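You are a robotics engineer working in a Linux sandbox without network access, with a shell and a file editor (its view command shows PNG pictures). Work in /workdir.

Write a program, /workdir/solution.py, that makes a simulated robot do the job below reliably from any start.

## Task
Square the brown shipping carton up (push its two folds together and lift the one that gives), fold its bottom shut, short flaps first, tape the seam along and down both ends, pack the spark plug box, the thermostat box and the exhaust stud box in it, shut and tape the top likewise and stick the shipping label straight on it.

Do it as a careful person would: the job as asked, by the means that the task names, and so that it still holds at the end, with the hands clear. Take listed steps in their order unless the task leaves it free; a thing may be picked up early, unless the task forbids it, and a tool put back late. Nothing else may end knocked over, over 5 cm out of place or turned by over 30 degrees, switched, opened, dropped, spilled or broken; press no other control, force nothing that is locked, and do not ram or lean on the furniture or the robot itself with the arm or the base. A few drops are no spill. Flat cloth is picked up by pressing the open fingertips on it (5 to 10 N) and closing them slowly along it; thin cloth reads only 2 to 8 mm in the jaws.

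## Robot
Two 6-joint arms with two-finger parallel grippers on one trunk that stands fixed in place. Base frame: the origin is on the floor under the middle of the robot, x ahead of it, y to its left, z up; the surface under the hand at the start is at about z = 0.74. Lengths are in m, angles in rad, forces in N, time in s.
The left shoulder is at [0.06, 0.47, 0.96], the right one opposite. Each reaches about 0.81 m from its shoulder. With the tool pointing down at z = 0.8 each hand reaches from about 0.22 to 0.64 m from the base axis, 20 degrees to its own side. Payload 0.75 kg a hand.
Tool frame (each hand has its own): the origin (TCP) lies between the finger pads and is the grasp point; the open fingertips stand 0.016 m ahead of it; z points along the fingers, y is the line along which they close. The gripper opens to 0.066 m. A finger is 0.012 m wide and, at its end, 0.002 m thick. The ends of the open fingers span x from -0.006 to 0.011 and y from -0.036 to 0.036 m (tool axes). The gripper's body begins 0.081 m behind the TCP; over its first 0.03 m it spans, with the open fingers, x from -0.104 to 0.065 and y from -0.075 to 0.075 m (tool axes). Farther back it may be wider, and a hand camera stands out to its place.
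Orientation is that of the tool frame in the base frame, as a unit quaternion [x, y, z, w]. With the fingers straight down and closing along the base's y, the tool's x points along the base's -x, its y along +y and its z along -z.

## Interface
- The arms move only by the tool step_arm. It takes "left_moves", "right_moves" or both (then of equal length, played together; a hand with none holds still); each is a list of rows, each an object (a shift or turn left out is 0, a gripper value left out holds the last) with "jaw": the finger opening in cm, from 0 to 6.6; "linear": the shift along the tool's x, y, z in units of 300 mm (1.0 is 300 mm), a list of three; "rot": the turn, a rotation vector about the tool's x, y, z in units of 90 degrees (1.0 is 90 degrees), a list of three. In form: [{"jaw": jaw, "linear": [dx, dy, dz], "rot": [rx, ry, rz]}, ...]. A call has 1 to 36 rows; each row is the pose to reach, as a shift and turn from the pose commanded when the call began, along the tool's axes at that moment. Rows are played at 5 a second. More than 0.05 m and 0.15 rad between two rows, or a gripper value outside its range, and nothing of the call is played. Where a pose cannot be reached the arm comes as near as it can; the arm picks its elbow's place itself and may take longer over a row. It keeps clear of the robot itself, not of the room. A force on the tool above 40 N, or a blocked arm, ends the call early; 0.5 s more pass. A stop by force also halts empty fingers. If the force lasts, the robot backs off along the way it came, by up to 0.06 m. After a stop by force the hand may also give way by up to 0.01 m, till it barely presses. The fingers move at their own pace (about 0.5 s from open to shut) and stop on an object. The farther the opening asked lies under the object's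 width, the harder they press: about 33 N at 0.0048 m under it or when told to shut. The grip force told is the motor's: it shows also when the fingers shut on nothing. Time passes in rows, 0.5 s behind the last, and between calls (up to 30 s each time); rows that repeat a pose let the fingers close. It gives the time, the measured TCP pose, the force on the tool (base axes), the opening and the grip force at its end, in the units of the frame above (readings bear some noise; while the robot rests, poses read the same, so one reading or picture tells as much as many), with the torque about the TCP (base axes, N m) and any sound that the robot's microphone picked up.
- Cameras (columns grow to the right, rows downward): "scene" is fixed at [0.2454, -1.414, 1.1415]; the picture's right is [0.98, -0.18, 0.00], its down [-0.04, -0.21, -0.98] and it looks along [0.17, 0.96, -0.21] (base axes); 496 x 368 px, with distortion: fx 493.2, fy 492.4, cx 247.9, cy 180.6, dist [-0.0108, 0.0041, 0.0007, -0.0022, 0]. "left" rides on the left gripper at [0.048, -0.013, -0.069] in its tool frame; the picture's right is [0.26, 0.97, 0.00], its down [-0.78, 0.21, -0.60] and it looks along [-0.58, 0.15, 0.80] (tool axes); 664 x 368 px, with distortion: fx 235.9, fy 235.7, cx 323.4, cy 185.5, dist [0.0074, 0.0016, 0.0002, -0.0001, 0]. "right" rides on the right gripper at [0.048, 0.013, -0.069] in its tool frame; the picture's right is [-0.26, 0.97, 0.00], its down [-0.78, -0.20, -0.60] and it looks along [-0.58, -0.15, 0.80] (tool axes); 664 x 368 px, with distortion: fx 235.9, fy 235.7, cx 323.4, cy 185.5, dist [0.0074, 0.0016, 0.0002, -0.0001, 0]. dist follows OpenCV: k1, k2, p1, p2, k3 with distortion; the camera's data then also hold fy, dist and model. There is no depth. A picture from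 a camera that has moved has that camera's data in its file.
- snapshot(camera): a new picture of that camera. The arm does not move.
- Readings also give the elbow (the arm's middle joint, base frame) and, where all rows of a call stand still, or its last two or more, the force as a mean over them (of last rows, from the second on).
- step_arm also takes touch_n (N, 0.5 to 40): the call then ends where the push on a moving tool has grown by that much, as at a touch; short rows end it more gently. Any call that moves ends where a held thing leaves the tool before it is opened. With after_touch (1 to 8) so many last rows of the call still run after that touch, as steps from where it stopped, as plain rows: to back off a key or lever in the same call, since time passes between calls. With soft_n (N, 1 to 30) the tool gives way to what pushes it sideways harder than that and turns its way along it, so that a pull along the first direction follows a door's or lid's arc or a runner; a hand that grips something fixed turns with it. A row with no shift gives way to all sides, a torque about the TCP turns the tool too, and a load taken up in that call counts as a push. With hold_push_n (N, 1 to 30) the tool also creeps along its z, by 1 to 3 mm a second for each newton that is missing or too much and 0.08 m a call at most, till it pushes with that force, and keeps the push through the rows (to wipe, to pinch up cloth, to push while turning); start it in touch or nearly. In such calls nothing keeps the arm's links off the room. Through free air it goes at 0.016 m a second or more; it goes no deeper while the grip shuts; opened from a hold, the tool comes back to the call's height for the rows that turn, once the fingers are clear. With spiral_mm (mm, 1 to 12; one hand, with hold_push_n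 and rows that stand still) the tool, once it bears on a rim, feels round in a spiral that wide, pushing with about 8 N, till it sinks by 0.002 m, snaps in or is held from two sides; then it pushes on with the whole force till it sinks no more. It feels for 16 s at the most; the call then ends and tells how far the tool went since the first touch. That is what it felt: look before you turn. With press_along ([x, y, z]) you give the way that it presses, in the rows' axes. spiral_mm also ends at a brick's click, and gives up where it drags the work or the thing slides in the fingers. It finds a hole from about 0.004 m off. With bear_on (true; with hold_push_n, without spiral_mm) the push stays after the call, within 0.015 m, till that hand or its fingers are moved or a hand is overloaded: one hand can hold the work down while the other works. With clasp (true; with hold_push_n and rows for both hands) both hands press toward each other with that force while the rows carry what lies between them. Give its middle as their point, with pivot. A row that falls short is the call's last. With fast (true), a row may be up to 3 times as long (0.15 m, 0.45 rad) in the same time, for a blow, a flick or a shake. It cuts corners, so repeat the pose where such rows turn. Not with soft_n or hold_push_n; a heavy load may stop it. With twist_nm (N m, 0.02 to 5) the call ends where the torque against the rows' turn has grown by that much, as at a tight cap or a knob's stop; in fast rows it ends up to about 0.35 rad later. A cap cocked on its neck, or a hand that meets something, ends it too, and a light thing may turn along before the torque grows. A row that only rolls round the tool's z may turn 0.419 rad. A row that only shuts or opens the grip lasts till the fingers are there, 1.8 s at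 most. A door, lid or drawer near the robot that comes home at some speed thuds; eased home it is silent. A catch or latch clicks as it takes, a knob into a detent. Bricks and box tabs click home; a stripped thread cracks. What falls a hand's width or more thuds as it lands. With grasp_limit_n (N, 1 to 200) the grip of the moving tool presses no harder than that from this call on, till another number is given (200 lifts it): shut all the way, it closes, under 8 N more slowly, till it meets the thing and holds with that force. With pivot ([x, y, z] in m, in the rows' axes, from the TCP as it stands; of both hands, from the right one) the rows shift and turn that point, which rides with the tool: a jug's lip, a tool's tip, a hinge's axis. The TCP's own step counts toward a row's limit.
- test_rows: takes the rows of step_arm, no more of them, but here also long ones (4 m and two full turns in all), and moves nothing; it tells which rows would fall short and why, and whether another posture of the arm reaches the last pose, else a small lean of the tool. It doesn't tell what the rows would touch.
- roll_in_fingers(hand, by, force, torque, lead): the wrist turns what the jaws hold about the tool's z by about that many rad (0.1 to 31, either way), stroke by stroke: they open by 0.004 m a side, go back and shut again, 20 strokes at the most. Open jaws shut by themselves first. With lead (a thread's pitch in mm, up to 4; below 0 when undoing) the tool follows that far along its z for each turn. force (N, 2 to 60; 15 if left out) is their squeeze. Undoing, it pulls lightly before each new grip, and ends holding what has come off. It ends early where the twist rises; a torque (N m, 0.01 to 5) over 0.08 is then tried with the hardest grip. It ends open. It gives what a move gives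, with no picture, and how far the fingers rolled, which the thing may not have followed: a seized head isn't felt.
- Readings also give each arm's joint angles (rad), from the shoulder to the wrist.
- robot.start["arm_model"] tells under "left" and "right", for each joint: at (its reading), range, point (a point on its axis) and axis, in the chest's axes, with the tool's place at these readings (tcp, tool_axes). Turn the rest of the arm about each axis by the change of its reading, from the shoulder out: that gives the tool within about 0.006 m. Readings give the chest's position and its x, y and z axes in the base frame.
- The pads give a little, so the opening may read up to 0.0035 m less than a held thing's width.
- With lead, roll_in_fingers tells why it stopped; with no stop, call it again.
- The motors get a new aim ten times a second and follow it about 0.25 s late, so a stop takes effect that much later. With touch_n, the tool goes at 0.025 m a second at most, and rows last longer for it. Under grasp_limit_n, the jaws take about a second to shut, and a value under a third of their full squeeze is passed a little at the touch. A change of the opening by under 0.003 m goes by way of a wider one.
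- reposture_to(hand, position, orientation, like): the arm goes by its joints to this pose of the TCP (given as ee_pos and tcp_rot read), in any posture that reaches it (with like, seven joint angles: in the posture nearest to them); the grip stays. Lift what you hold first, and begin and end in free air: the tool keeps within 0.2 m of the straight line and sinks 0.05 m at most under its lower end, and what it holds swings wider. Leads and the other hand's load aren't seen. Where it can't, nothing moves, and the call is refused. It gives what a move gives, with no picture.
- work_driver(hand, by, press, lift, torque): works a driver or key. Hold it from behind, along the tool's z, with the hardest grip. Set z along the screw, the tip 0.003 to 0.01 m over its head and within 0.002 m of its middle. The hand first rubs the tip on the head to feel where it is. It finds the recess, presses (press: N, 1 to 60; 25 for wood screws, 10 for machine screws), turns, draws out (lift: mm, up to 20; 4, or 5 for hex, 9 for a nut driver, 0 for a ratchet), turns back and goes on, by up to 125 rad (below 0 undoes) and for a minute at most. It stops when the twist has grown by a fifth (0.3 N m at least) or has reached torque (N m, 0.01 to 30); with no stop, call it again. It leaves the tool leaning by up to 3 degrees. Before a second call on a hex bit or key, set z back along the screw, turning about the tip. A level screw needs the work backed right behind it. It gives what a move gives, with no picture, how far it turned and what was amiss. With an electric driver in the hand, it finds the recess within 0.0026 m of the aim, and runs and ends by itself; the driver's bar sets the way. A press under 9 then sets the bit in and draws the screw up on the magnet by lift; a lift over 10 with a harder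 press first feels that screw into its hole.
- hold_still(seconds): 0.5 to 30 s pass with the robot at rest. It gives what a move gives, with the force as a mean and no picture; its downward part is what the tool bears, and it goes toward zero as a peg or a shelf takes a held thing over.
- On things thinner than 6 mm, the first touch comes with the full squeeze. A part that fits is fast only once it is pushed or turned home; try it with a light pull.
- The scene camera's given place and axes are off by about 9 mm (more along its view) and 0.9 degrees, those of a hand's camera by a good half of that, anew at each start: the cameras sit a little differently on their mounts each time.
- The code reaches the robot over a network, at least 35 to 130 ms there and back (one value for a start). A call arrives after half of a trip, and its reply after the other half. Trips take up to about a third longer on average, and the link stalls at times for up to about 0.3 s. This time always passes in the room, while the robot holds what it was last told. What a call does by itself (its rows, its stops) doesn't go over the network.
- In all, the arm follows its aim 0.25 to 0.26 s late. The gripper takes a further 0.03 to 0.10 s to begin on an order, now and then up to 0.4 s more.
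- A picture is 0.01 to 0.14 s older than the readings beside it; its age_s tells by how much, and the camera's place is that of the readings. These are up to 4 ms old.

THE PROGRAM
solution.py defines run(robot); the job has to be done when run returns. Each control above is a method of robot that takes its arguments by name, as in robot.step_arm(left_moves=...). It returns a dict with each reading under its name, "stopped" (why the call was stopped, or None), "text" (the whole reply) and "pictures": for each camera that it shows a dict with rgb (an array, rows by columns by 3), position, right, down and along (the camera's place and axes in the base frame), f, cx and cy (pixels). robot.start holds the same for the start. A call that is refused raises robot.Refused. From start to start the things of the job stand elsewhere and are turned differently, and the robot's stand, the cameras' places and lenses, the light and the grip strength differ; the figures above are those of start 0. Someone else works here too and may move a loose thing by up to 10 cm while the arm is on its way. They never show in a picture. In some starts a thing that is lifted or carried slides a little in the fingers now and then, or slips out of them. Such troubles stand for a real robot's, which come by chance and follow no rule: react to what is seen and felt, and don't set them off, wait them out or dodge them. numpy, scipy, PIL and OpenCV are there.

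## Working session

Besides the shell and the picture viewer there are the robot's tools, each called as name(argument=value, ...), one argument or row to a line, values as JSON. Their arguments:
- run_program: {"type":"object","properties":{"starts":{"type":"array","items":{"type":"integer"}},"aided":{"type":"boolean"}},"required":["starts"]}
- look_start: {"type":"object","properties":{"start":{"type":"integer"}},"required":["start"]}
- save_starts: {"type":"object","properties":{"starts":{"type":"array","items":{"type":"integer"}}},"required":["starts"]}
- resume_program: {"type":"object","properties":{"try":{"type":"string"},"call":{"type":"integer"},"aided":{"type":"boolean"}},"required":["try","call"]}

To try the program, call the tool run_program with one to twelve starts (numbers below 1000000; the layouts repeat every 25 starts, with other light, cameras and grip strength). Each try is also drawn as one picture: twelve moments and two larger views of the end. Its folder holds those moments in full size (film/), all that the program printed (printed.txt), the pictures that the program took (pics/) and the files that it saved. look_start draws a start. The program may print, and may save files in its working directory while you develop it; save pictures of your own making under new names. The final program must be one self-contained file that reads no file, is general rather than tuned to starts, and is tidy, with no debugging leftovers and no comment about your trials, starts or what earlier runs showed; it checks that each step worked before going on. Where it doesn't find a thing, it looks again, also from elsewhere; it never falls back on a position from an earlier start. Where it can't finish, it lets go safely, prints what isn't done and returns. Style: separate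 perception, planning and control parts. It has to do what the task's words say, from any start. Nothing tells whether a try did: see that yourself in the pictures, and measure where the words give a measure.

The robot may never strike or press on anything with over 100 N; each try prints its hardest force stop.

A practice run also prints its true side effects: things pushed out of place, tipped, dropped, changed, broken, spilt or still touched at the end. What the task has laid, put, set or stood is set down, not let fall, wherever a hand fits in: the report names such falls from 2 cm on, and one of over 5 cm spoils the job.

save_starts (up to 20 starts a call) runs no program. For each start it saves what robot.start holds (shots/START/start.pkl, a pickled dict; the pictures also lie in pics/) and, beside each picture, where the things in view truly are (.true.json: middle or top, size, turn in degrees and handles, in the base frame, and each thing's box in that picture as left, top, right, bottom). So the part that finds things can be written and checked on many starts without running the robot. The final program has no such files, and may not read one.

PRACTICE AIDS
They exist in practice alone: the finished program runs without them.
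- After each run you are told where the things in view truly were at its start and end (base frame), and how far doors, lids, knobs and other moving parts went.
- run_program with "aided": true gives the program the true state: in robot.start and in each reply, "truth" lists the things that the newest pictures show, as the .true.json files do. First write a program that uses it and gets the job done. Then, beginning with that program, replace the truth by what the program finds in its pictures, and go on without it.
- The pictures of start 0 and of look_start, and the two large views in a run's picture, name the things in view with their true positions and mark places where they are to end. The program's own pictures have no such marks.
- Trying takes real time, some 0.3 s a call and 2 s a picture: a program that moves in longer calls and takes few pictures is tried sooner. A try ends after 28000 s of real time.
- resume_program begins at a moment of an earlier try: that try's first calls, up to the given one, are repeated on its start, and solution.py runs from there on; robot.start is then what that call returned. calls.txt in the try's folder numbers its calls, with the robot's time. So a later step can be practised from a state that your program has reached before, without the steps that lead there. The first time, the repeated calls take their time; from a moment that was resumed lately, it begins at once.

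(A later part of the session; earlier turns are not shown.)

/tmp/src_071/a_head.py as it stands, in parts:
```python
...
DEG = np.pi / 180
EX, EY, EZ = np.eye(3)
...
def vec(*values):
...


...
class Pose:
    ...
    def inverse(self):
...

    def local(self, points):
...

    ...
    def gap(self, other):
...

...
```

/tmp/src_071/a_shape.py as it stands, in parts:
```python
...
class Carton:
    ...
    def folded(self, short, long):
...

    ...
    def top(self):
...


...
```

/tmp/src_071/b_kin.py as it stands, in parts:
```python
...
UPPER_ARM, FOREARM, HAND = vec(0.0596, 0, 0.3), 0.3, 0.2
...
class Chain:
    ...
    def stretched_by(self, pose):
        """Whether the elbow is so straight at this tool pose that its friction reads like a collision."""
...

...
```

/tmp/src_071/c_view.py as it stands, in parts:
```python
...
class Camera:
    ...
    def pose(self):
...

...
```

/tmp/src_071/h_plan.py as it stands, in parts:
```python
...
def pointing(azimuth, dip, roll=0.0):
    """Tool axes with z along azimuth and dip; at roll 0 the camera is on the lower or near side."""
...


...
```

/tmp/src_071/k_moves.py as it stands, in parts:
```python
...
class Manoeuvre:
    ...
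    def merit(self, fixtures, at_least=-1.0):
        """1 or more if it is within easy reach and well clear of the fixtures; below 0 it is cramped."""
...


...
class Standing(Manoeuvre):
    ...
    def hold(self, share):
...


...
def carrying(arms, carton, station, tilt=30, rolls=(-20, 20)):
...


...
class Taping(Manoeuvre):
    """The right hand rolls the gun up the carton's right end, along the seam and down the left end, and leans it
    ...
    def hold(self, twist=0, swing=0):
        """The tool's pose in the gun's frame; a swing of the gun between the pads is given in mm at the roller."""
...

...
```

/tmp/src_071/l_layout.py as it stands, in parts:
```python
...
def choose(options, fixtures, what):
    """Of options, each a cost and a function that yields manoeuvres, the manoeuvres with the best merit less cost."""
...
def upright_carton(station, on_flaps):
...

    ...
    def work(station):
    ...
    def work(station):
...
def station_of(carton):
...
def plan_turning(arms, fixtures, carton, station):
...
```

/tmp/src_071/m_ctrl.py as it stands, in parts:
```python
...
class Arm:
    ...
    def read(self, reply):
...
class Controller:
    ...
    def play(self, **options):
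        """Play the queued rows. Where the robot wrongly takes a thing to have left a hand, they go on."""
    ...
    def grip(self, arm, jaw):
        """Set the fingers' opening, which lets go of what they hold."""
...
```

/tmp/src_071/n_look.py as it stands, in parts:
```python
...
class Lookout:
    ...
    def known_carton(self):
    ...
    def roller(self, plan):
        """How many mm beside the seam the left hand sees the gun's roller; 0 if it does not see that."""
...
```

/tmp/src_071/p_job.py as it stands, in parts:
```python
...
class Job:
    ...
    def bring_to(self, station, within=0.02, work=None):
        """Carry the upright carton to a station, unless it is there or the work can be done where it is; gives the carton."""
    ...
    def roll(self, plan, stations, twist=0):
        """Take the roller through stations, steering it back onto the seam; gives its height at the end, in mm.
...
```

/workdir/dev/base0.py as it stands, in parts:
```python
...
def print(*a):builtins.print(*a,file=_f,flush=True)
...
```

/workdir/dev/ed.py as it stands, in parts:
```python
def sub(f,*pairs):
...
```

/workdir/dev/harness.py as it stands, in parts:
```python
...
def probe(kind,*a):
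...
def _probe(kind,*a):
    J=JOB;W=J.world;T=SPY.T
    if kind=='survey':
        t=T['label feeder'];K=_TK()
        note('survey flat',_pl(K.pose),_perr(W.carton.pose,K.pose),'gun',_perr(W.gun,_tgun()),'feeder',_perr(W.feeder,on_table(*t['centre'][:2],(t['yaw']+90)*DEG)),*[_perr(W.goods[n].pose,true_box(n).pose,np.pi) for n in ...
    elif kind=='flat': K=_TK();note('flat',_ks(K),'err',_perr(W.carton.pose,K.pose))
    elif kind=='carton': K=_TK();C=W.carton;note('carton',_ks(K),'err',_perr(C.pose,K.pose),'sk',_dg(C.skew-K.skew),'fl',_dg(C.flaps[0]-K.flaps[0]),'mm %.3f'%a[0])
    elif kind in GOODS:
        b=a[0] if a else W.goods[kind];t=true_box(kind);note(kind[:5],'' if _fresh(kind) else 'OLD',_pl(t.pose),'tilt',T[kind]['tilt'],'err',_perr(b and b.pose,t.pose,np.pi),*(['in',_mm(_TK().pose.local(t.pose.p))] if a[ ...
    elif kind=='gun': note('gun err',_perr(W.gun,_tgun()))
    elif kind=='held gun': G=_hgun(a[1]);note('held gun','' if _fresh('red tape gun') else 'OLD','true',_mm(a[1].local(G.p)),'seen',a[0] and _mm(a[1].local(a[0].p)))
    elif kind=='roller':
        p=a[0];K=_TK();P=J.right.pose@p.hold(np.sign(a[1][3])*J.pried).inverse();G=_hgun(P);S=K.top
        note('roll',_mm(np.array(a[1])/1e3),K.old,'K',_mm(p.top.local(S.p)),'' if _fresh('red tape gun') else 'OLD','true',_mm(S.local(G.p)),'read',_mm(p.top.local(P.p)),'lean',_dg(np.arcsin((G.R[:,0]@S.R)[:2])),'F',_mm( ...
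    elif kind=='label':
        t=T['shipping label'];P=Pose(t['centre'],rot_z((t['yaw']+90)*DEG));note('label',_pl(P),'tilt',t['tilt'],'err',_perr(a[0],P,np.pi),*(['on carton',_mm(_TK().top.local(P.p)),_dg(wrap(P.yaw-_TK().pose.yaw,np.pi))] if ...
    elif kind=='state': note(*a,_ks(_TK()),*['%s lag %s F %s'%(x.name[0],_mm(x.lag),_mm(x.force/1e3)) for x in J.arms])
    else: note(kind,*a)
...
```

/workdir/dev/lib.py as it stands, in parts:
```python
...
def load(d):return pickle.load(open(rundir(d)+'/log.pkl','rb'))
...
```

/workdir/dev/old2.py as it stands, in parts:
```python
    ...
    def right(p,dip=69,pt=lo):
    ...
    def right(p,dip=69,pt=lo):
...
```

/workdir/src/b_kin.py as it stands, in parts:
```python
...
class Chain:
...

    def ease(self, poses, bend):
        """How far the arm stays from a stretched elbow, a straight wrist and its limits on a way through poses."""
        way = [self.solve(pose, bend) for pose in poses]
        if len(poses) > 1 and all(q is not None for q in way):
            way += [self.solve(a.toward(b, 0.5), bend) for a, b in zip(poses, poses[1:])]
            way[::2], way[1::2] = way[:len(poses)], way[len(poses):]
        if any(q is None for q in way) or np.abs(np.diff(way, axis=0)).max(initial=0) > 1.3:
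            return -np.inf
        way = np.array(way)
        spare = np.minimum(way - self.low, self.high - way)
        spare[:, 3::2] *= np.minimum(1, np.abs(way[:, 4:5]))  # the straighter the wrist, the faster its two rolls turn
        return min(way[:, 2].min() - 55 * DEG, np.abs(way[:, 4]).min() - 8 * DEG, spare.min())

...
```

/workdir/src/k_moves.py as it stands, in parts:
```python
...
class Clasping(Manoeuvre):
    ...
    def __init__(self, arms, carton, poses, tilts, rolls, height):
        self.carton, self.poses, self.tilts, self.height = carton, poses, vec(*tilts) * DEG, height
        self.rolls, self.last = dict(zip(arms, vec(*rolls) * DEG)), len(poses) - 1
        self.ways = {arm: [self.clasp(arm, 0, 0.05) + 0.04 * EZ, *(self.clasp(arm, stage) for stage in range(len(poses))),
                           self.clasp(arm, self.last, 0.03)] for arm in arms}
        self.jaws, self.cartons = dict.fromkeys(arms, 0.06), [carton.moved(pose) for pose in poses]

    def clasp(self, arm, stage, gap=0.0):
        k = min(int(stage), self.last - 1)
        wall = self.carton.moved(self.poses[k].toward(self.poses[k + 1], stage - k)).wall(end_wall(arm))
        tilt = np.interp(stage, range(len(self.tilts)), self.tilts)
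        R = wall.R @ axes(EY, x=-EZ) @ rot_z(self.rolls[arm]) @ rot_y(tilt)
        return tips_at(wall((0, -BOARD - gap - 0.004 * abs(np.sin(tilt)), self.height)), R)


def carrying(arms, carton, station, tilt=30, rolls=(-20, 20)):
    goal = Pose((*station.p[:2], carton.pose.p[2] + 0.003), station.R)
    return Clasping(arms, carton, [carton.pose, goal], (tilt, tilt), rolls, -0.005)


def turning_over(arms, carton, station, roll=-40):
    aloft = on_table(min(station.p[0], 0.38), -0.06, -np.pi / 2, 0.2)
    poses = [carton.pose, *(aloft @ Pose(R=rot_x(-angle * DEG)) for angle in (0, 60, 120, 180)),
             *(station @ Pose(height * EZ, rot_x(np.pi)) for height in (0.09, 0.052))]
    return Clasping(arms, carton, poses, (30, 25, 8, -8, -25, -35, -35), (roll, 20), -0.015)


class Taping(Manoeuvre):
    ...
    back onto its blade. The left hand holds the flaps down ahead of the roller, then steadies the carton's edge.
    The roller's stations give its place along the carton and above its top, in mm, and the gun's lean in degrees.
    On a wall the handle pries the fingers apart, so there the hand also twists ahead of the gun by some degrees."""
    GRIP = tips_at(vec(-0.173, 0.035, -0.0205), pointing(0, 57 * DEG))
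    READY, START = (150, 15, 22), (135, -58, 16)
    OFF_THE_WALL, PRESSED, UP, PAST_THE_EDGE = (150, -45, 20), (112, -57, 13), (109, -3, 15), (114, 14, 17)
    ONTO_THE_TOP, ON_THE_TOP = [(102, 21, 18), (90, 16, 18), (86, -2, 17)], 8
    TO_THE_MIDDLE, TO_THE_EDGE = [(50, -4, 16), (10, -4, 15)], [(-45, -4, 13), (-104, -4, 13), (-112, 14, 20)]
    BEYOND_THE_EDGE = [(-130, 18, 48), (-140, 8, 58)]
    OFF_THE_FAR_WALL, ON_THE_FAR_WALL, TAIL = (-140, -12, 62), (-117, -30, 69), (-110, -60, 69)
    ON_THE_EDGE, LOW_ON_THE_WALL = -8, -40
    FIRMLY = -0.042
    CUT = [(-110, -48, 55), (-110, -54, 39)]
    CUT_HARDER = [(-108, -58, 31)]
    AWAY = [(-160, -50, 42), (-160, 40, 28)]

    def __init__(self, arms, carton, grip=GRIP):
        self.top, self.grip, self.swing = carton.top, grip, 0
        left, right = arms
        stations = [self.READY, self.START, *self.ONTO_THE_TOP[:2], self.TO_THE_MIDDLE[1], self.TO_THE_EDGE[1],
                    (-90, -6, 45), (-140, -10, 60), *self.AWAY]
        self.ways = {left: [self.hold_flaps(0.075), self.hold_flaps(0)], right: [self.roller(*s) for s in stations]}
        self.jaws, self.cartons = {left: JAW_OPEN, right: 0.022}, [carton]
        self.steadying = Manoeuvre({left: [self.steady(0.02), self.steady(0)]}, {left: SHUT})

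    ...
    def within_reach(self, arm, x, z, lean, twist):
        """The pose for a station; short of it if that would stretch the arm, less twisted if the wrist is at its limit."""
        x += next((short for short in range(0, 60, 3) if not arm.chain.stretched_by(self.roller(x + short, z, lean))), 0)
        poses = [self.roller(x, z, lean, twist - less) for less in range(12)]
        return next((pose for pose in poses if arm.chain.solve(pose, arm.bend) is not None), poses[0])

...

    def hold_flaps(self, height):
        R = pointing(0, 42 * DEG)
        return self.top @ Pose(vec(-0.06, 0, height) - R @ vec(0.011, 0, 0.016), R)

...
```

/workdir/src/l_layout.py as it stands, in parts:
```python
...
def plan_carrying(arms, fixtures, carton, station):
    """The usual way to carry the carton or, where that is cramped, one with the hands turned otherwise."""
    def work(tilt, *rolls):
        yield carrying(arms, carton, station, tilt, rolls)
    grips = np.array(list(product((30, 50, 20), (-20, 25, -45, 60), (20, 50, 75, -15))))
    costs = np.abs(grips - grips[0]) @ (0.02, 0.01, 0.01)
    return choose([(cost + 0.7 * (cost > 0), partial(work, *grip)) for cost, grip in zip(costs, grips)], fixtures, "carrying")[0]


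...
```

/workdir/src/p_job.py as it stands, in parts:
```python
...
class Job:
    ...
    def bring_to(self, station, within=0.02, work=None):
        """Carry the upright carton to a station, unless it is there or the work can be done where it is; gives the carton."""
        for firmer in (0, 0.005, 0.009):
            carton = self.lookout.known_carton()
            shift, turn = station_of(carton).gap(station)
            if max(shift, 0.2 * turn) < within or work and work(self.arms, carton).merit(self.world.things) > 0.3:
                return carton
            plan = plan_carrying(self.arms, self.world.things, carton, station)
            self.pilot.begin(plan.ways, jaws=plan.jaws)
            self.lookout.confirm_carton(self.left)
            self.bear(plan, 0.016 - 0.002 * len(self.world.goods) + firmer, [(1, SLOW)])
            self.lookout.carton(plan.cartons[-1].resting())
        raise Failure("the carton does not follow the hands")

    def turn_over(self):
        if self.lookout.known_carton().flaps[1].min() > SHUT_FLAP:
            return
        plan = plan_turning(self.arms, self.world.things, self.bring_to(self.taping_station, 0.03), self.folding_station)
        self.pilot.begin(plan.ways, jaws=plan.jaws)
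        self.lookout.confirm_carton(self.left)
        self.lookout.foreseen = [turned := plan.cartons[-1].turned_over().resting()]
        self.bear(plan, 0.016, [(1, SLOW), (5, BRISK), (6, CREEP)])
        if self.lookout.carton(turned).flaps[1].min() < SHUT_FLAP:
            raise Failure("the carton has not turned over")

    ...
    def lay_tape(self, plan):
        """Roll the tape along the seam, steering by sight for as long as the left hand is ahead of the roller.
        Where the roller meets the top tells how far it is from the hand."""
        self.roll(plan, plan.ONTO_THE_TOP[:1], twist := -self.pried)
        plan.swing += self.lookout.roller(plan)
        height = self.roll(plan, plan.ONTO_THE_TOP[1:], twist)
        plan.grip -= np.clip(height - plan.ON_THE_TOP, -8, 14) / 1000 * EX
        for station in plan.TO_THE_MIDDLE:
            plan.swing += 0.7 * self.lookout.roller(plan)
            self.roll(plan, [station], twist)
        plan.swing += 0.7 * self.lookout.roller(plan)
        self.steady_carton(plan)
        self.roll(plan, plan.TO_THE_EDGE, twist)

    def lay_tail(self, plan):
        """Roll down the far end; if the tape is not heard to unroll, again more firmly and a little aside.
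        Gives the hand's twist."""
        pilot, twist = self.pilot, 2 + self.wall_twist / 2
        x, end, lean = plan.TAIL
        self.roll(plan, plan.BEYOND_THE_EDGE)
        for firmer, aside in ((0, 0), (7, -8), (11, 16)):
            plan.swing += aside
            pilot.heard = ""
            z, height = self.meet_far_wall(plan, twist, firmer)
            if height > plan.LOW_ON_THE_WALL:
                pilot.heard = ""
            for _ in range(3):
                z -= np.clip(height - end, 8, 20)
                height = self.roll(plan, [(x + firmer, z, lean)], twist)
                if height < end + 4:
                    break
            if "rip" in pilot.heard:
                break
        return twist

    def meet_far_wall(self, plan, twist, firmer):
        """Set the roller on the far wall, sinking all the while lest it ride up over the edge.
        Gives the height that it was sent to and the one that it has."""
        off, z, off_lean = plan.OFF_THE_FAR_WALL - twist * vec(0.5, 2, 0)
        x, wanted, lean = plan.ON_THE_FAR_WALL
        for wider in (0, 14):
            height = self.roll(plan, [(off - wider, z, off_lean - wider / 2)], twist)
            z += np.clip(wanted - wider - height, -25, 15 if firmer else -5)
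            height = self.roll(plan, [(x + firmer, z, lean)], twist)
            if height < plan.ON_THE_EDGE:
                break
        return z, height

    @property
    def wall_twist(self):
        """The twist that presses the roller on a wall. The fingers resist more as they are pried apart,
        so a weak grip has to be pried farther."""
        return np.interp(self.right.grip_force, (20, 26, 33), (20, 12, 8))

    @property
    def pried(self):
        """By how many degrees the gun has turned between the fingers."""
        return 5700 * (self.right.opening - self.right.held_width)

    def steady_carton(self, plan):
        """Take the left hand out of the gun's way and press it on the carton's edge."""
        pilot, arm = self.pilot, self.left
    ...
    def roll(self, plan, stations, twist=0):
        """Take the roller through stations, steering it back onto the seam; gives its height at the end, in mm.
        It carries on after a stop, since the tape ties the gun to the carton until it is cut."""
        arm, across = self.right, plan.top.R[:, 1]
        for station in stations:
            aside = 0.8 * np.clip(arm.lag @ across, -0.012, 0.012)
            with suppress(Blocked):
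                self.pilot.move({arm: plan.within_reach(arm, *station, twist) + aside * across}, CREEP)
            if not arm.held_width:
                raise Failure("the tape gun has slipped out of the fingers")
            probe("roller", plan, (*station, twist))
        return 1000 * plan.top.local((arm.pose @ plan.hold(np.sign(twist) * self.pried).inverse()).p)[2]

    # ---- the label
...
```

```bash
cd /workdir && cat > /tmp/c5.py <<'E'
exec(open('/workdir/dev/lib.py').read())
import glob
class _U(pickle.Unpickler):
    def persistent_load(s,i): return None if i=='spy' else globals()[i[2:]]
def ck(d,k): return _U(open('%s/ck_%d.pkl'%(d,k),'rb')).load()[0]
for d in sorted(glob.glob('/workdir/runs/071*')):
  J=ck(d,5);o=[]
  for tall in (True,False):
    C=upright_carton(J.taping_station,tall).folded(np.pi/2,np.pi/2);p=Taping(J.arms,C)
    o.append([round(1000*np.linalg.norm(p.roller(*s)(-HAND*EZ)-J.right.chain.shoulder)-575) for s in [(-130,18,48,0),(-140,8,58,0),(-144,-27,62,7),(-117,-39,69,7)]])
  r=[];on=0
  for l in open(d+'/out.txt'):
    m=re.match(r'\[(\d+) \d+s\] roll ([-\d,]+) (OLD)? ?K ([-\d,]+) (OLD)? ?true ([-\d,]+) read ([-\d,]+) lean ([-\d,]+) F ([-\d,]+) w([\d.]+) ?(.*)',l)
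    if m:
        st=m[2].split(',');t=m[6].split(',')
        if st[0]=='-104': r.append('\n   ');on=1
        if on: r.append('%4s,%3s w%s F%3s %-2s|'%(t[0],t[2],m[10][1:],m[9].split(',')[0],'r'*m[11].count('rip') if st[0]!='-104' else ''))
        if st[2]=='69' and on: r.append('A' if int(m[8].split(',')[0])>70 else 'B');on=0
  print(d[-2:],J.taping_station.p[:2],o,*r)
E
python3 /tmp/c5.py
```

```text
43 [ 0.38  -0.185] [[-50, -29, -26, -40], [-72, -44, -34, -43]] 
    -103,  9 w1.8 F 10   | -119, 14 w1.8 F 12   | -135, 15 w1.8 F 18   | -146,  2 w1.8 F 23   | -137,-16 w1.8 F 20   | -126,-42 w2.4 F -7 r | B 
    -106,  8 w1.8 F 11   | -117, 16 w1.8 F 11   | -130, 18 w1.8 F 20   | -141,  5 w1.8 F 24   | -134,-14 w1.8 F 24   | -126,-50 w3.1 F -8 r | B
45 [ 0.36  -0.185] [[-51, -29, -26, -40], [-73, -44, -34, -43]] 
     -93,  8 w1.8 F 11   | -111, 13 w1.8 F 14   | -133, 13 w1.8 F 17   | -143,  3 w1.8 F 17   | -135,-17 w1.8 F 20   | -126,-52 w2.4 F -6 r | B 
     -95,  9 w2.1 F  9   | -113, 10 w1.8 F 14 r | -128, 16 w1.8 F 21   | -141,  5 w1.8 F 26   | -132,-11 w1.8 F 17   | -125,-32 w2.1 F-12 r | A 
     -93,  8 w1.8 F 12   | -107, 13 w1.8 F 14 r | -125, 15 w1.8 F 21   | -137,  0 w1.8 F 23   | -128,-17 w1.8 F 23   | -126,-52 w3.1 F -8 r | B
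46 [ 0.36 -0.17] [[-51, -30, -28, -41], [-73, -45, -36, -44]] 
     -98,  9 w1.9 F  9   | -117, 11 w1.9 F 11   | -136,  9 w1.9 F 16   | -145, -2 w1.9 F 19   | -133,-19 w1.9 F  5   | -126,-67 w4.3 F -5   | B 
     -85,  8 w3.1 F  8   | -118,  6 w1.9 F 12   | -129,  8 w1.9 F 15   | -140, -4 w1.9 F 18   | -127,-20 w1.9 F 19   | -126,-61 w4.0 F -6 rr| B 
     -88,  8 w2.8 F 10   | -116,  8 w2.2 F 11 r | -128, 11 w1.9 F 16   | -136,  3 w1.9 F 20   | -126,-14 w1.9 F 21   | -125,-31 w2.5 F -9 r | A
47 [ 0.38  -0.185] [[-50, -29, -26, -40], [-72, -44, -34, -43]] 
    -101,  8 w1.8 F 10   | -121, 10 w1.8 F 12   | -137, 12 w1.8 F 19   | -146, -1 w1.8 F 21   | -137,-18 w1.8 F 23   | -125,-45 w2.9 F -5 r | B 
     -95,  8 w2.4 F 10   | -114, 10 w2.2 F 13 r | -123, 17 w2.2 F 15   | -131,  7 w2.2 F 26   | -124,-11 w2.2 F 13 r | -125,-23 w2.2 F  8   | A
48 [ 0.36 -0.17] [[-51, -30, -28, -41], [-73, -45, -36, -44]] 
    -104,  9 w1.8 F  9   | -119, 11 w1.8 F 11   | -137,  8 w1.8 F 18   | -146, -4 w1.8 F 19   | -137,-21 w1.8 F 18   | -126,-46 w2.3 F -2 r | B 
    -107,  8 w1.8 F 10   | -118,  9 w1.8 F 11   | -133,  9 w1.8 F 17   | -142, -3 w1.8 F 18   | -135,-21 w1.8 F 21   | -125,-42 w2.1 F -7 r | B
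49 [ 0.4  -0.17] [[-34, -14, -11, -25], [-56, -28, -19, -27]] 
    -100,  9 w1.9 F 11   | -116, 13 w1.9 F 12   | -133, 14 w1.9 F 17   | -143,  2 w1.9 F 15   | -131,-14 w1.9 F 23   | -126,-55 w3.1 F -8 r | B 
     -97,  9 w2.2 F 11   | -112, 11 w2.1 F 12   | -129, 13 w2.0 F 20   | -138,  3 w2.0 F 17   | -128,-15 w2.0 F 25   | -124,-29 w2.0 F  5 r | A 
     -98,  8 w2.3 F 11   | -112,  9 w2.1 F 13   | -126, 14 w2.1 F 20   | -137,  4 w2.0 F 25   | -127,-17 w1.9 F  9   | -125,-27 w2.0 F-12 r | A
52 [ 0.38  -0.185] [[-50, -29, -26, -40], [-72, -44, -34, -43]] 
     -98,  9 w1.8 F 12   | -115, 14 w1.8 F 14   | -131, 15 w1.8 F 22   | -140,  4 w1.8 F 26   | -133,-15 w1.8 F 27   | -126,-31 w1.8 F -9 r | A 
     -97,  8 w1.8 F 12   | -112, 13 w1.8 F 14   | -134, 11 w1.8 F 21   | -141, -1 w1.8 F 25   | -133,-18 w1.8 F 19   | -125,-48 w2.7 F -9 r | B
54 [ 0.36 -0.17] [[-51, -30, -28, -41], [-73, -45, -36, -44]] 
    -102,  9 w1.8 F 12   | -116, 14 w1.8 F 14   | -131, 16 w1.8 F 23   | -139,  6 w1.8 F 27   | -132,-15 w1.8 F 28   | -126,-26 w1.8 F-12 r | A 
    -100,  8 w1.6 F 11   | -110, 15 w1.6 F 14   | -134, 13 w1.6 F 20   | -145,  2 w1.6 F 18   | -137,-18 w1.6 F 24   | -125,-43 w2.4 F -3 r | B
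57 [ 0.36 -0.17] [[-51, -30, -28, -41], [-73, -45, -36, -44]] 
    -101,  9 w1.8 F  9   | -116, 13 w1.8 F 13   | -134, 12 w1.8 F 20   | -143,  2 w1.8 F 22   | -133,-19 w1.7 F  4   | -126,-57 w3.0 F  6 r | B 
    -102,  8 w2.3 F 11   | -115, 11 w2.1 F 13   | -126, 15 w2.1 F 20   | -134,  6 w2.1 F 25   | -130,-14 w2.1 F 26   | -125,-23 w2.1 F-12 r | A
62 [ 0.36 -0.17] [[-51, -30, -28, -41], [-73, -45, -36, -44]] 
    -104,  9 w1.7 F 11   | -119, 13 w1.7 F 12   | -137, 11 w1.7 F 19   | -145, -1 w1.7 F 20   | -137,-19 w1.7 F 13   | -127,-37 w2.0 F-10 r | B 
     -94,  8 w1.7 F 11   | -108, 17 w1.7 F 13 r | -128, 15 w1.7 F 19   | -138,  4 w1.7 F 22   | -131,-16 w1.7 F 20   | -126,-36 w2.3 F -9 r | B
63 [ 0.38  -0.185] [[-50, -29, -26, -40], [-72, -44, -34, -43]] 
    -101,  8 w1.9 F  8   | -118,  9 w1.9 F 12   | -137,  8 w1.9 F 19   | -145, -2 w1.9 F 20   | -138,-21 w1.9 F  3   | -127,-44 w2.5 F  5 r | B 
    -100,  8 w2.2 F  9   | -114, 11 w2.2 F 12   | -125, 15 w2.2 F 20   | -126,  6 w2.2 F 25   | -120,  0 w2.2 F  2   | -121,  0 w2.5 F  7   | A 
    -101,  8 w1.9 F  9   | -117, 11 w1.9 F 12   | -132,  9 w1.9 F 20   | -135,  1 w1.9 F 25   | -125,-21 w1.9 F 23   | -125,-29 w1.6 F 16 r | A
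65 [ 0.36 -0.17] [[-51, -30, -28, -41], [-73, -45, -36, -44]] 
    -110,  9 w2.0 F 11   | -126, 12 w1.7 F 13   | -138,  8 w1.7 F 19   | -148, -3 w1.7 F 22   | -138,-22 w1.7 F 23   | -127,-46 w2.5 F -6 r | B 
     -99,  9 w2.0 F 10   | -120, 11 w1.7 F 13   | -136, 11 w1.7 F 21   | -146,  0 w1.7 F 21   | -137,-18 w1.7 F 11   | -127,-51 w2.7 F -9 r | B 
    -103,  8 w2.5 F 11   | -120, 12 w2.2 F 13   | -127, 18 w2.2 F 20   | -137,  8 w2.2 F 25   | -131,-12 w2.2 F 26   | -125,-23 w2.2 F  3 r | A
```

```bash
cd /workdir && cat > /tmp/e1.py <<'E'
exec(open('/workdir/dev/ed.py').read())
sub('b_kin','''    def ease(self, poses, bend):''','''    def crowded_by(self, pose):
        """Whether the wrist comes down on the robot's trunk at this tool pose."""
        ahead, _, above = pose(-HAND * EZ) - self.shoulder
        return ahead < 0.08 and above < -0.025

    def ease(self, poses, bend):''')
sub('k_moves','''    BEYOND_THE_EDGE = [(-130, 18, 48), (-140, 8, 58)]
    OFF_THE_FAR_WALL, ON_THE_FAR_WALL, TAIL = (-140, -12, 62), (-117, -30, 69), (-110, -60, 69)
    ON_THE_EDGE, LOW_ON_THE_WALL = -8, -40
''','''    ROUND_THE_EDGE = [(-125, 15, 46), (-133, 5, 57)]
    OFF_THE_FAR_WALL, ON_THE_FAR_WALL, TAIL = (-134, -11, 62), (-117, -29, 69), (-111, -56, 69)
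    ON_THE_EDGE, LOW_ON_THE_WALL, SHIFT_BY_TWIST = -10, -40, vec(1.45, 2.35, 0)
''','''        self.top, self.grip, self.swing = carton.top, grip, 0
''','''        self.top, self.grip = carton.top, grip
        self.swing = self.pried = 0
''','''        """The pose for a station; short of it if that would stretch the arm, less twisted if the wrist is at its limit."""
        x += next((short for short in range(0, 60, 3) if not arm.chain.stretched_by(self.roller(x + short, z, lean))), 0)
''','''        """The pose for a station, or the nearest that leaves the arm some play."""
        x += next((less for less in range(0, 60, 3) if not arm.chain.stretched_by(self.roller(x + less, z, lean))), 0)
        lean -= next((less for less in range(12) if not arm.chain.crowded_by(self.roller(x, z, lean - less))), 12)
''','''    def hold_flaps(self, height):
        R = pointing(0, 42''','''    def feel(self, widening, twist):
        """Reckon from the fingers' opening by how many degrees the gun has turned between them.
        The near wall and the tape's pull turn it backward, and only the far wall forward."""
        turn = max(0, 5700 * widening)
        self.pried = turn if self.pried > 0 or twist > 0 and turn > 1 - self.pried else -turn

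    def hold_flaps(self, height):
        R = pointing(0, 42''',
'''        self.carton, self.poses, self.tilts, self.height = carton, poses, vec(*tilts) * DEG, height
        self.rolls, self.last = dict(zip(arms, vec(*rolls) * DEG)), len(poses) - 1
''','''        self.carton, self.poses, self.height, self.last = carton, poses, height, len(poses) - 1
        self.tilts, self.rolls = dict(zip(arms, np.radians(tilts))), dict(zip(arms, np.radians(rolls)))
''','''        tilt = np.interp(stage, range(len(self.tilts)), self.tilts)
''','''        tilt = np.interp(stage, range(len(self.poses)), self.tilts[arm])
''','''def carrying(arms, carton, station, tilt=30, rolls=(-20, 20)):''','''def carrying(arms, carton, station, tilts=(30, 30), rolls=(-20, 20)):''',
'''[carton.pose, goal], (tilt, tilt), rolls, -0.005)''','''[carton.pose, goal], [(tilt, tilt) for tilt in tilts], rolls, -0.005)''',
'''poses, (30, 25, 8, -8, -25, -35, -35), (roll, 20)''','''poses, [(30, 25, 8, -8, -25, -35, -35)] * 2, (roll, 20)''')
sub('l_layout','''    def work(tilt, *rolls):
        yield carrying(arms, carton, station, tilt, rolls)
    grips = np.array(list(product((30, 50, 20), (-20, 25, -45, 60), (20, 50, 75, -15))))
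    costs = np.abs(grips - grips[0]) @ (0.02, 0.01, 0.01)
    return choose([(cost + 0.7 * (cost > 0), partial(work, *grip)) for cost, grip in zip(costs, grips)], fixtures, "carrying")[0]
''','''    def work(grip):
        yield carrying(arms, carton, station, grip[:2], grip[2:])
    grips = np.array(list(product((30, 50, 20), (30, 40, 50, 20), (-20, 25, -45, 60), (20, 50, 75, -15))))
    costs = np.abs(grips - grips[0]) @ (0.02, 0.02, 0.01, 0.01)
    options = [(cost + 0.5 * (cost > 0), partial(work, grip)) for cost, grip in zip(costs, grips)]
    return choose(options, fixtures, "carrying")[0]
''')
sub('p_job','''        for firmer in (0, 0.005, 0.009):
            carton = self.lookout.known_carton()
            shift, turn = station_of(carton).gap(station)
            if max(shift, 0.2 * turn) < within or work and work(self.arms, carton).merit(self.world.things) > 0.3:
''','''        for firmer in (0, 0.004, 0.007, 0.009):
            carton = self.lookout.known_carton()
            shift, turn = station_of(carton).gap(station)
            if max(shift, 0.2 * turn) < within + firmer or work and work(self.arms, carton).merit(self.world.things) > 0.3:
''','''        plan = plan_turning(self.arms, self.world.things, self.bring_to(self.taping_station, 0.03), self.folding_station)
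''','''        carton = self.bring_to(self.taping_station, 0.012, partial(turning_over, station=self.folding_station))
        plan = plan_turning(self.arms, self.world.things, carton, self.folding_station)
''','''twist := -self.pried)''','''twist := plan.pried)''',
'''        self.roll(plan, plan.BEYOND_THE_EDGE)
''','''        self.roll(plan, plan.ROUND_THE_EDGE, plan.pried)
''','''plan.OFF_THE_FAR_WALL - twist * vec(0.5, 2, 0)''','''plan.OFF_THE_FAR_WALL - (twist - plan.pried) * plan.SHIFT_BY_TWIST''',
'''    @property
    def pried(self):
        """By how many degrees the gun has turned between the fingers."""
        return 5700 * (self.right.opening - self.right.held_width)

''','','''            probe("roller", plan, (*station, twist))
        return 1000 * plan.top.local((arm.pose @ plan.hold(np.sign(twist) * self.pried).inverse()).p)[2]
''','''            plan.feel(arm.opening - arm.held_width, twist)
            probe("roller", plan, (*station, twist))
        return 1000 * plan.top.local((arm.pose @ plan.hold(plan.pried).inverse()).p)[2]
''')
E
python3 /tmp/e1.py; sed -i 's/p.hold(np.sign(a\[1\]\[3\])\*J.pried)/p.hold(p.pried)/' dev/harness.py; grep -n "pried" src/*.py dev/dry*.py dev/harness.py dev/truth.py | cut -c1-150; cat src/n_look.py
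```

```text
src/k_moves.py:268:        self.swing = self.pried = 0
src/k_moves.py:301:        self.pried = turn if self.pried > 0 or twist > 0 and turn > 1 - self.pried else -turn
src/p_job.py:442:        self.roll(plan, plan.ONTO_THE_TOP[:1], twist := plan.pried)
src/p_job.py:458:        self.roll(plan, plan.ROUND_THE_EDGE, plan.pried)
src/p_job.py:477:        off, z, off_lean = plan.OFF_THE_FAR_WALL - (twist - plan.pried) * plan.SHIFT_BY_TWIST
src/p_job.py:489:        """The twist that presses the roller on a wall. The fingers resist more as they are pried apart,
src/p_job.py:490:        so a weak grip has to be pried farther."""
src/p_job.py:526:        return 1000 * plan.top.local((arm.pose @ plan.hold(plan.pried).inverse()).p)[2]
dev/harness.py:56:        p=a[0];K=_TK();P=J.right.pose@p.hold(p.pried).inverse();G=_hgun(P);S=K.top


# =============================================================================
# Looking: the hands' cameras are brought to where they see what is wanted
# =============================================================================

class Lookout:
    """Takes the pictures that keep the World up to date."""

    def __init__(self, pilot, world):
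        self.pilot, self.world = pilot, world
        self.left, self.right = self.arms = pilot.arms
        self.calibration = self.doubted_place = None
        self.in_doubt, self.foreseen = False, []

    def look_from(self, poses):
        self.pilot.go({arm: [pose] for arm, pose in poses.items()}, jaws={arm: JAW_OPEN for arm in poses if not arm.loaded})
        return [self.pilot.look(arm) for arm in poses]

    def watch(self, target, arms, distance=0.33, azimuth=None, dip=68 * DEG):
        obstacles = self.world.obstacles() + [arm_spheres(arm, arm.joints) for arm in self.arms if arm not in arms]
        return self.look_from({arm: plan_view(arm, target, distance, obstacles, azimuth, dip) for arm in arms})

    def overview(self, roll=0.0):
        """Pictures of the whole table from above, left and right by turns."""
        return [view for y in (0.45, 0.2) for view in self.look_from(
            {arm: Pose((0.34, y * arm.chain.side - 0.07, 1.07), pointing(0, 104 * DEG, roll * arm.chain.side)) for arm in self.arms})]

    def search(self, what, find, views):
        """What a finder makes of these pictures or, failing that, of more that are taken all over the table."""
        places = [(self.left, 0.42, 0.28), (self.right, 0.45, -0.55), (self.left, 0.5, 0.05), (self.left, 0.3, 0.1),
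                  (self.right, 0.5, -0.2), (self.right, 0.3, -0.2), (self.right, 0.45, 0.0)]
        found = find(views)
        while found is None and places:
            arm, x, y = places.pop(0)
            found = find(self.watch(vec(x, y, TABLE), [arm], dip=85 * DEG))
        if found is None:
            raise Failure(f"the {what} is nowhere to be seen")
        return found

    def calibrate(self):
        """Fit the arms' errors to views of the flat carton; gives the views."""
        for roll in (0.0, 0.6, -0.6):
            self.calibration = calibration = Calibration([arm.chain for arm in self.arms])
            views = self.overview(roll)
            place = find_flat_carton(views[1::2])
            if place is None:
                continue
            calibration.places.append(place)
            for view in views[1:]:
                calibration.add(view)
            for arm in self.arms:
                target = vec(np.clip(place[0], 0.37, 0.46), max(place[1], -0.25) + 0.03 * arm.chain.side, TABLE)
                for pose in calibration_poses(arm.chain, target, 6):
                    self.pilot.begin({arm: [pose]})
                    views.append(self.pilot.look(arm))
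                    calibration.add(views[-1])
                calibration.fingers.append(match_fingers([view for view in views if view.chain is arm.chain]))
            fits = calibration.solve()
            note("calibration", fits.round(2))
            good = [found.view.chain for (found, _), fit in zip(calibration.outlines, fits) if fit > 0.6]
            if min(good.count(arm.chain) for arm in self.arms) >= 4:
                return views
        raise Failure("the flat carton is not seen well enough")

    def survey(self):
        world, views = self.world, self.calibrate()
        near = self.look_from({self.left: Pose((0.36, 0.22, 1.0), pointing(-20 * DEG, 100 * DEG)),
                               self.right: Pose((0.38, -0.52, 1.0), pointing(0, 108 * DEG))})
        views += near
        table = world.table = find_table(views)
        world.leaflet = find_leaflet(views, table)
        world.gun = self.search("tape gun", partial(find_gun, table=table), near[1:])
        world.feeder = self.search("label feeder", partial(find_feeder, table=table), views)
        for name in GOODS:
            world.goods[name] = self.search(name, partial(find_goods, name, table=table), views)
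        world.carton = lying_carton(self.calibration.carton, 2 * DEG)

    def flat_carton(self, expected):
        """The pose of the flat carton, which should lie about as expected."""
        self.calibration.places.append(vec(*expected.p[:2], expected.yaw))
        self.world.carton = lying_carton(expected, 2 * DEG)
        flat = self.search("flat carton", lambda views: self.calibration.carton if self.calibration.relocate(views) else None,
                           self.watch(expected.p, self.arms, 0.32, dip=72 * DEG))
        self.world.carton = lying_carton(flat, 2 * DEG)
        probe("flat")
        return flat

    def carton(self, expected):
        """The carton as it is now. It should be as expected, or else as it was or as foreseen."""
        world = self.world
        guesses = list(dict.fromkeys([expected, world.carton, *self.foreseen]))
        world.carton = expected
        for distance, dip, tolerance in ((0.35, 62, 0.075), (0.38, 72, 0.085), (0.36, 50, 0.1), (0.42, 62, 0.15)):
            target = world.carton.pose.p
            views = self.watch(target - 0.02 * EZ, self.arms, distance, dip=dip * DEG)
            found, mismatch = track_carton(views, guesses, world.gun, self.in_doubt)
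            if mismatch < 0.3:
                world.carton = found
                guesses.append(found)
            probe("carton", mismatch)
            if mismatch < tolerance and np.linalg.norm(found.pose.p - target) < 0.06:
                self.in_doubt, self.foreseen = False, []
                return found
        raise Failure("the carton is not recognised")

    def known_carton(self):
        return self.carton(self.world.carton) if self.in_doubt else self.world.carton

    def confirm_carton(self, arm):
        """A last look before the hands touch the carton, in case somebody has moved it.
        A place that has been doubted and found right is not doubted again."""
        carton = self.world.carton
        if self.doubted_place and stride(self.doubted_place, carton.pose) < 0.01:
            self.doubted_place = None
        elif carton_has_moved(self.pilot.look(arm), carton, self.world.gun):
            self.doubted_place = carton.pose
            raise Failure("the carton is not where it was")

    def goods(self, name):
        """One of the small boxes, looked at anew from close by."""
        place = self.world.goods[name].pose.p
        arm = min(self.arms, key=lambda arm: np.linalg.norm(arm.chain.shoulder - place) - 0.1 * arm.chain.side)
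        box = self.search(name, partial(find_goods, name, table=self.world.table), self.watch(place, [arm], 0.25, dip=85 * DEG))
        self.world.goods[name] = box
        probe(name)
        return box

    def gun(self):
        """The tape gun, seen from straight above. If it has slipped out of the hand, it is first looked for under that."""
        world, held = self.world, self.right.pose @ Taping.GRIP.inverse()
        world.gun = world.gun or on_table(*held.p[:2], held.yaw, GUN_HEIGHT)
        for _ in range(4):
            target = world.gun((-0.15, 0.04, 0))
            views = self.watch(target, [self.right], 0.3, azimuth=0.0, dip=104 * DEG)
            world.gun = self.search("tape gun", partial(find_gun, table=world.table), views)
            probe("gun")
            if np.linalg.norm(world.gun(GUN_MIDDLE.p) - target) < 0.06:
                return world.gun
        raise Failure("the tape gun is not seen well enough")

    def gun_in_hand(self, plan):
        """The tool's pose in the frame of the gun that it holds."""
        expected = self.right.pose @ plan.grip.inverse()
        views = self.watch(expected((-0.08, 0.04, 0)), [self.left], 0.3, azimuth=plan.top.yaw, dip=50 * DEG)
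        gun = track_gun(views[0], expected)
        probe("held gun", gun, expected)
        return (gun or expected).inverse() @ self.right.pose

    def roller(self, plan):
        """How many mm beside the seam the left hand sees the gun's roller; 0 if it does not see that."""
        aside = roller_aside(self.pilot.look(self.left), self.right.pose @ plan.hold().inverse(), plan.top)
        probe("roller", plan, (999, 0, 0, 0))
        return np.clip(1000 * (aside or 0), -30, 30)

    def packed(self, name):
        """Whether one of the small boxes is in the carton."""
        carton = self.known_carton()
        return any(shows_in_carton(name, *self.watch(carton.pose.p, [self.left], 0.3, carton.pose.yaw, dip * DEG), carton)
                   for dip in (76, 66))

    def taped(self, depth):
        """Whether tape runs along the whole upper seam and this far down both ends."""
        carton = self.carton(self.world.carton)
        if carton.flaps[0].min() < SHUT_FLAP:
            return False
        obstacles, yaw = self.world.obstacles(), carton.pose.yaw
        views = self.look_from({arm: plan_view(arm, carton.top((-0.1 * arm.chain.side, 0, -0.03)), 0.22, obstacles, azimuth, 60 * DEG)
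                                for arm, azimuth in zip(self.arms, (yaw, yaw + np.pi - 0.4))})
        note("TAPE", np.round(measure_tape(views, carton), 3))
        return min(measure_tape(views, carton)) > depth

    def label_on_feeder(self):
        """The pose of the label on the feeder, or None. The feeder is looked for anew if the label is not where it was."""
        world = self.world
        for distance, dip in ((0.24, 75), (0.3, 85), (0.22, 62)):
            views = self.watch(world.feeder(LABEL.pose.p), [self.left], distance, dip=dip * DEG)
            label = find_label(*views, world.feeder @ LABEL.pose, 0.014)
            probe("label", label)
            if label:
                world.feeder = label @ LABEL.pose.inverse()
                return label
            world.feeder = self.search("label feeder", partial(find_feeder, table=world.table), views)
        return None

    def label_in_hand(self, plan):
        """The holder's pose in the frame of the label that it holds, as the presser sees it; or None."""
        expected = plan.holder.pose @ plan.hold.inverse() @ plan.DROOP
        label = find_label(self.pilot.look(plan.presser), expected, 0.04)
        probe("label", label)
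        return label and label.inverse() @ expected @ plan.hold

    def label_on_carton(self, plan):
        """The label's pose beside the planned one."""
        for dip in (85, 70):
            label = find_label(*self.watch(plan.spot.p, [plan.presser], 0.24, dip=dip * DEG), plan.spot, 0.03)
            probe("label", label, plan.spot)
            if label:
                return plan.spot.inverse() @ label
        raise Failure("the label is not seen on the carton")
```

```bash
cd /workdir && grep -nE "exhau|spark|therm|DONE pack" runs/071_start52/out.txt | cut -c1-170; cat src/j_grasp.py; sed -n '/^PACKING/,+8p' src/*.py; grep -n "^GOODS" -A4 src/*.py
```

```text
5:[36 94s] therm (351,173,760 173) tilt 0 err 1,3,-0.6
6:[39 99s] therm (351,173,760 173) tilt 0 err -1,2,0.3
7:[52 116s] therm (369,377,760 -179) tilt 0 err 1,3,-1.0
8:[54 123s] exhau (495,115,755 145) tilt 0 err 0,3,-0.1
9:[56 127s] exhau (495,115,755 145) tilt 0 err 0,2,0.0
10:[69 146s] exhau (505,393,755 90) tilt 0 err 0,2,0.0
107:[295 649s] spark (552,275,760 171) tilt 0 err 1,3,-0.3
108:[299 654s] spark (552,275,760 171) tilt 0 err 1,3,0.1
109:[314 676s] spark (332,8,767 -164) tilt 0 err None in -1,-32,-26
110:[314 676s] DONE pack the spark plug box cpu 1 11:00:34
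112:[317 680s] exhau (505,393,755 90) tilt 0 err 3,2,-0.4
113:[322 684s] exhau (505,393,755 90) tilt 0 err 1,2,-1.0
114:[337 706s] exhau (406,-17,780 106) tilt 32 err None in 41,33,-13
115:[337 706s] DONE pack the exhaust stud box cpu 1 11:01:27
117:[340 710s] therm (369,377,760 -179) tilt 0 err 2,2,-0.3
118:[343 716s] therm (369,377,760 -179) tilt 0 err 0,1,-1.0
119:[361 742s] therm (388,46,766 104) tilt 5 err None in -25,31,-27
120:[361 742s] DONE pack the thermostat box cpu 1 11:03:04


# =============================================================================
# Planning: taking and setting down the goods
# =============================================================================

GRIP_DEPTH, HOVER = 0.02, 0.055
# Where the goods go, in the order of packing: along and across the carton, and their turn.
PACKING = {"spark plug box": (0, -0.038, 90 * DEG), "exhaust stud box": (0.041, 0.031, 0),
           "thermostat box": (-0.025, 0.032, 0)}


def room(arm, poses, obstacles, jaw=JAW_OPEN, least_ease=-5 * DEG):
    """The arm's smallest gap to the obstacles at these tool poses; -1 if it cannot take them with ease."""
    ease, bend = arm.chain.best_bend(poses, arm.bend)
    if ease < least_ease:
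        return -1.0
    return min(arm_spheres(arm, arm.chain.solve(pose, bend), jaw).gaps(obstacles).min() for pose in poses)


class Grasp:
    """A way to take a box across its x axis. The tool may tilt and shift along the box, and may meet it
    askew or leaning, in which case the closing jaws turn the box their way."""

    def __init__(self, arm, box, half_turn, tilt, shift, askew, lean):
        self.arm, self.box, self.tilt, self.way = arm, box, tilt, (half_turn, tilt, shift, askew, lean)
        point = vec(0, shift * box.size[1], max(0, box.size[2] / 2 - GRIP_DEPTH))
        R = pointing(np.pi / 2 + half_turn, np.pi / 2 - tilt)
        self.hold = tips_at(point, R)
        self.pose = box.pose @ tips_at(point - 0.009 * np.tan(lean) * EX, rot_z(askew) @ rot_y(lean) @ R)

    def adapted(self, box):
        """The same grasp on the box as it is seen now, or None if that is not about where it was."""
        turn = wrap(box.pose.yaw - self.box.pose.yaw, np.pi)
        if (box.size != self.box.size).any() or max(np.linalg.norm(box.pose.p - self.box.pose.p), 0.08 * abs(turn)) > 0.014:
            return None
        return Grasp(self.arm, Block(Pose(box.pose.p, rot_z(turn) @ self.box.pose.R), box.size), *self.way)


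def grasps(arms, box, obstacles, plain=False):
    """The grasps that the arms have room for, plainest first."""
    tilts = vec(0, 10, -10, 20, -20, 27, -27, 34, -34, 42, -42, 50, -50) * DEG
    ways = (product(tilts[:5], [0], [0], [0]) if plain else
            product(tilts, (0, 0.25, -0.25), vec(0, 12, -12, 25, -25) * DEG, vec(0, 10, -10, 20, -20) * DEG))
    for tilt, shift, askew, lean in sorted(ways, key=lambda way: np.abs(way) @ (1, 2, 2, 3)):
        width = box.size[0] / np.cos(askew) / np.cos(lean) + 0.012 * abs(askew) + 0.018 * abs(lean)
        for arm, half_turn in product(arms, (0, np.pi)) if width < JAW_OPEN - 0.0059 else ():
            grasp = Grasp(arm, box, half_turn, tilt, shift, askew, lean)
            if room(arm, [grasp.pose + HOVER * EZ, grasp.pose], obstacles) > 0.007:
                yield grasp


def plan_packing(arms, box, name, carton, obstacles):
    """The grasp and the tool's pose in the carton that leave the hand most room, or None."""
    along, across, turn = PACKING[name]
    options, panels = [], carton.panels()
    for grasp in grasps(arms, box, obstacles, plain=True):
        for half_turn in (0, np.pi):
            foot = carton.pose @ Pose((along, across, -SHORT_CREASE), rot_z(turn + half_turn))
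            for lean in np.arange(-20, 21, 5) * DEG:
                low_edge = Pose(EX * np.sign(lean) * box.size[0] / 2)
                pose = foot @ low_edge @ Pose(R=rot_y(lean)) @ Pose(EZ * box.size[2] / 2 - low_edge.p) @ grasp.hold
                gap = room(grasp.arm, [pose + 0.1 * EZ, pose + 0.05 * EZ, pose], panels, box.size[0] + 0.008)
                if gap > -0.002:
                    options.append((min(gap, 0.015) - 0.03 * abs(lean) - 0.005 * abs(grasp.tilt), grasp, pose))
    return max(options, key=lambda option: option[0])[1:] if options else None
PACKING = {"spark plug box": (0, -0.038, 90 * DEG), "exhaust stud box": (0.041, 0.031, 0),
           "thermostat box": (-0.025, 0.032, 0)}


def room(arm, poses, obstacles, jaw=JAW_OPEN, least_ease=-5 * DEG):
    """The arm's smallest gap to the obstacles at these tool poses; -1 if it cannot take them with ease."""
    ease, bend = arm.chain.best_bend(poses, arm.bend)
    if ease < least_ease:
        return -1.0
src/e_things.py:7:GOODS = {"spark plug box": ("yellow", vec(0.048, 0.092, 0.04)), "thermostat box": ("green", vec(0.056, 0.07, 0.04)),
src/e_things.py-8-         "exhaust stud box": ("blue", vec(0.045, 0.075, 0.03))}
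src/e_things.py-9-# The feeder's frame lies under its middle, with x pointing away from the label's free end.
src/e_things.py-10-FEEDER = Block(Pose((0.004, 0, 0.036)), (0.11, 0.12, 0.072))
src/e_things.py-11-LABEL = Block(Pose((-0.033, 0, 0.075)), (0.1, 0.064, 0.0002))
```

```bash
cd /workdir && (OMP_NUM_THREADS=1 timeout 560 python3 dev/dry1.py 2 7 13 18 23 24 2>&1 | tail -30 | cut -c1-200); nproc
```

```text
multiprocessing.pool.RemoteTraceback: 
"""
Traceback (most recent call last):
  File "/workdir/dev/dry1.py", line 8, in job
    W=pickle.load(open('/workdir/worlds/%d.pkl'%s,'rb'))
                  ~~~~^^^^^^^^^^^^^^^^^^^^^^^^^^^^^^^^^
FileNotFoundError: [Errno 2] No such file or directory: '/workdir/worlds/24.pkl'
"""

The above exception was the direct cause of the following exception:

Traceback (most recent call last):
  File "/workdir/dev/dry1.py", line 44, in <module>
    print(*pmap(job,list(map(int,sys.argv[1:])) or sorted(int(f[:-4]) for f in os.listdir('/workdir/worlds'))),sep='\n')
           ~~~~^^^^^^^^^^^^^^^^^^^^^^^^^^^^^^^^^^^^^^^^^^^^^^^^^^^^^^^^^^^^^^^^^^^^^^^^^^^^^^^^^^^^^^^^^^^^^^^
  File "<string>", line 63, in pmap
FileNotFoundError: [Errno 2] No such file or directory: '/workdir/worlds/24.pkl'
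2
```

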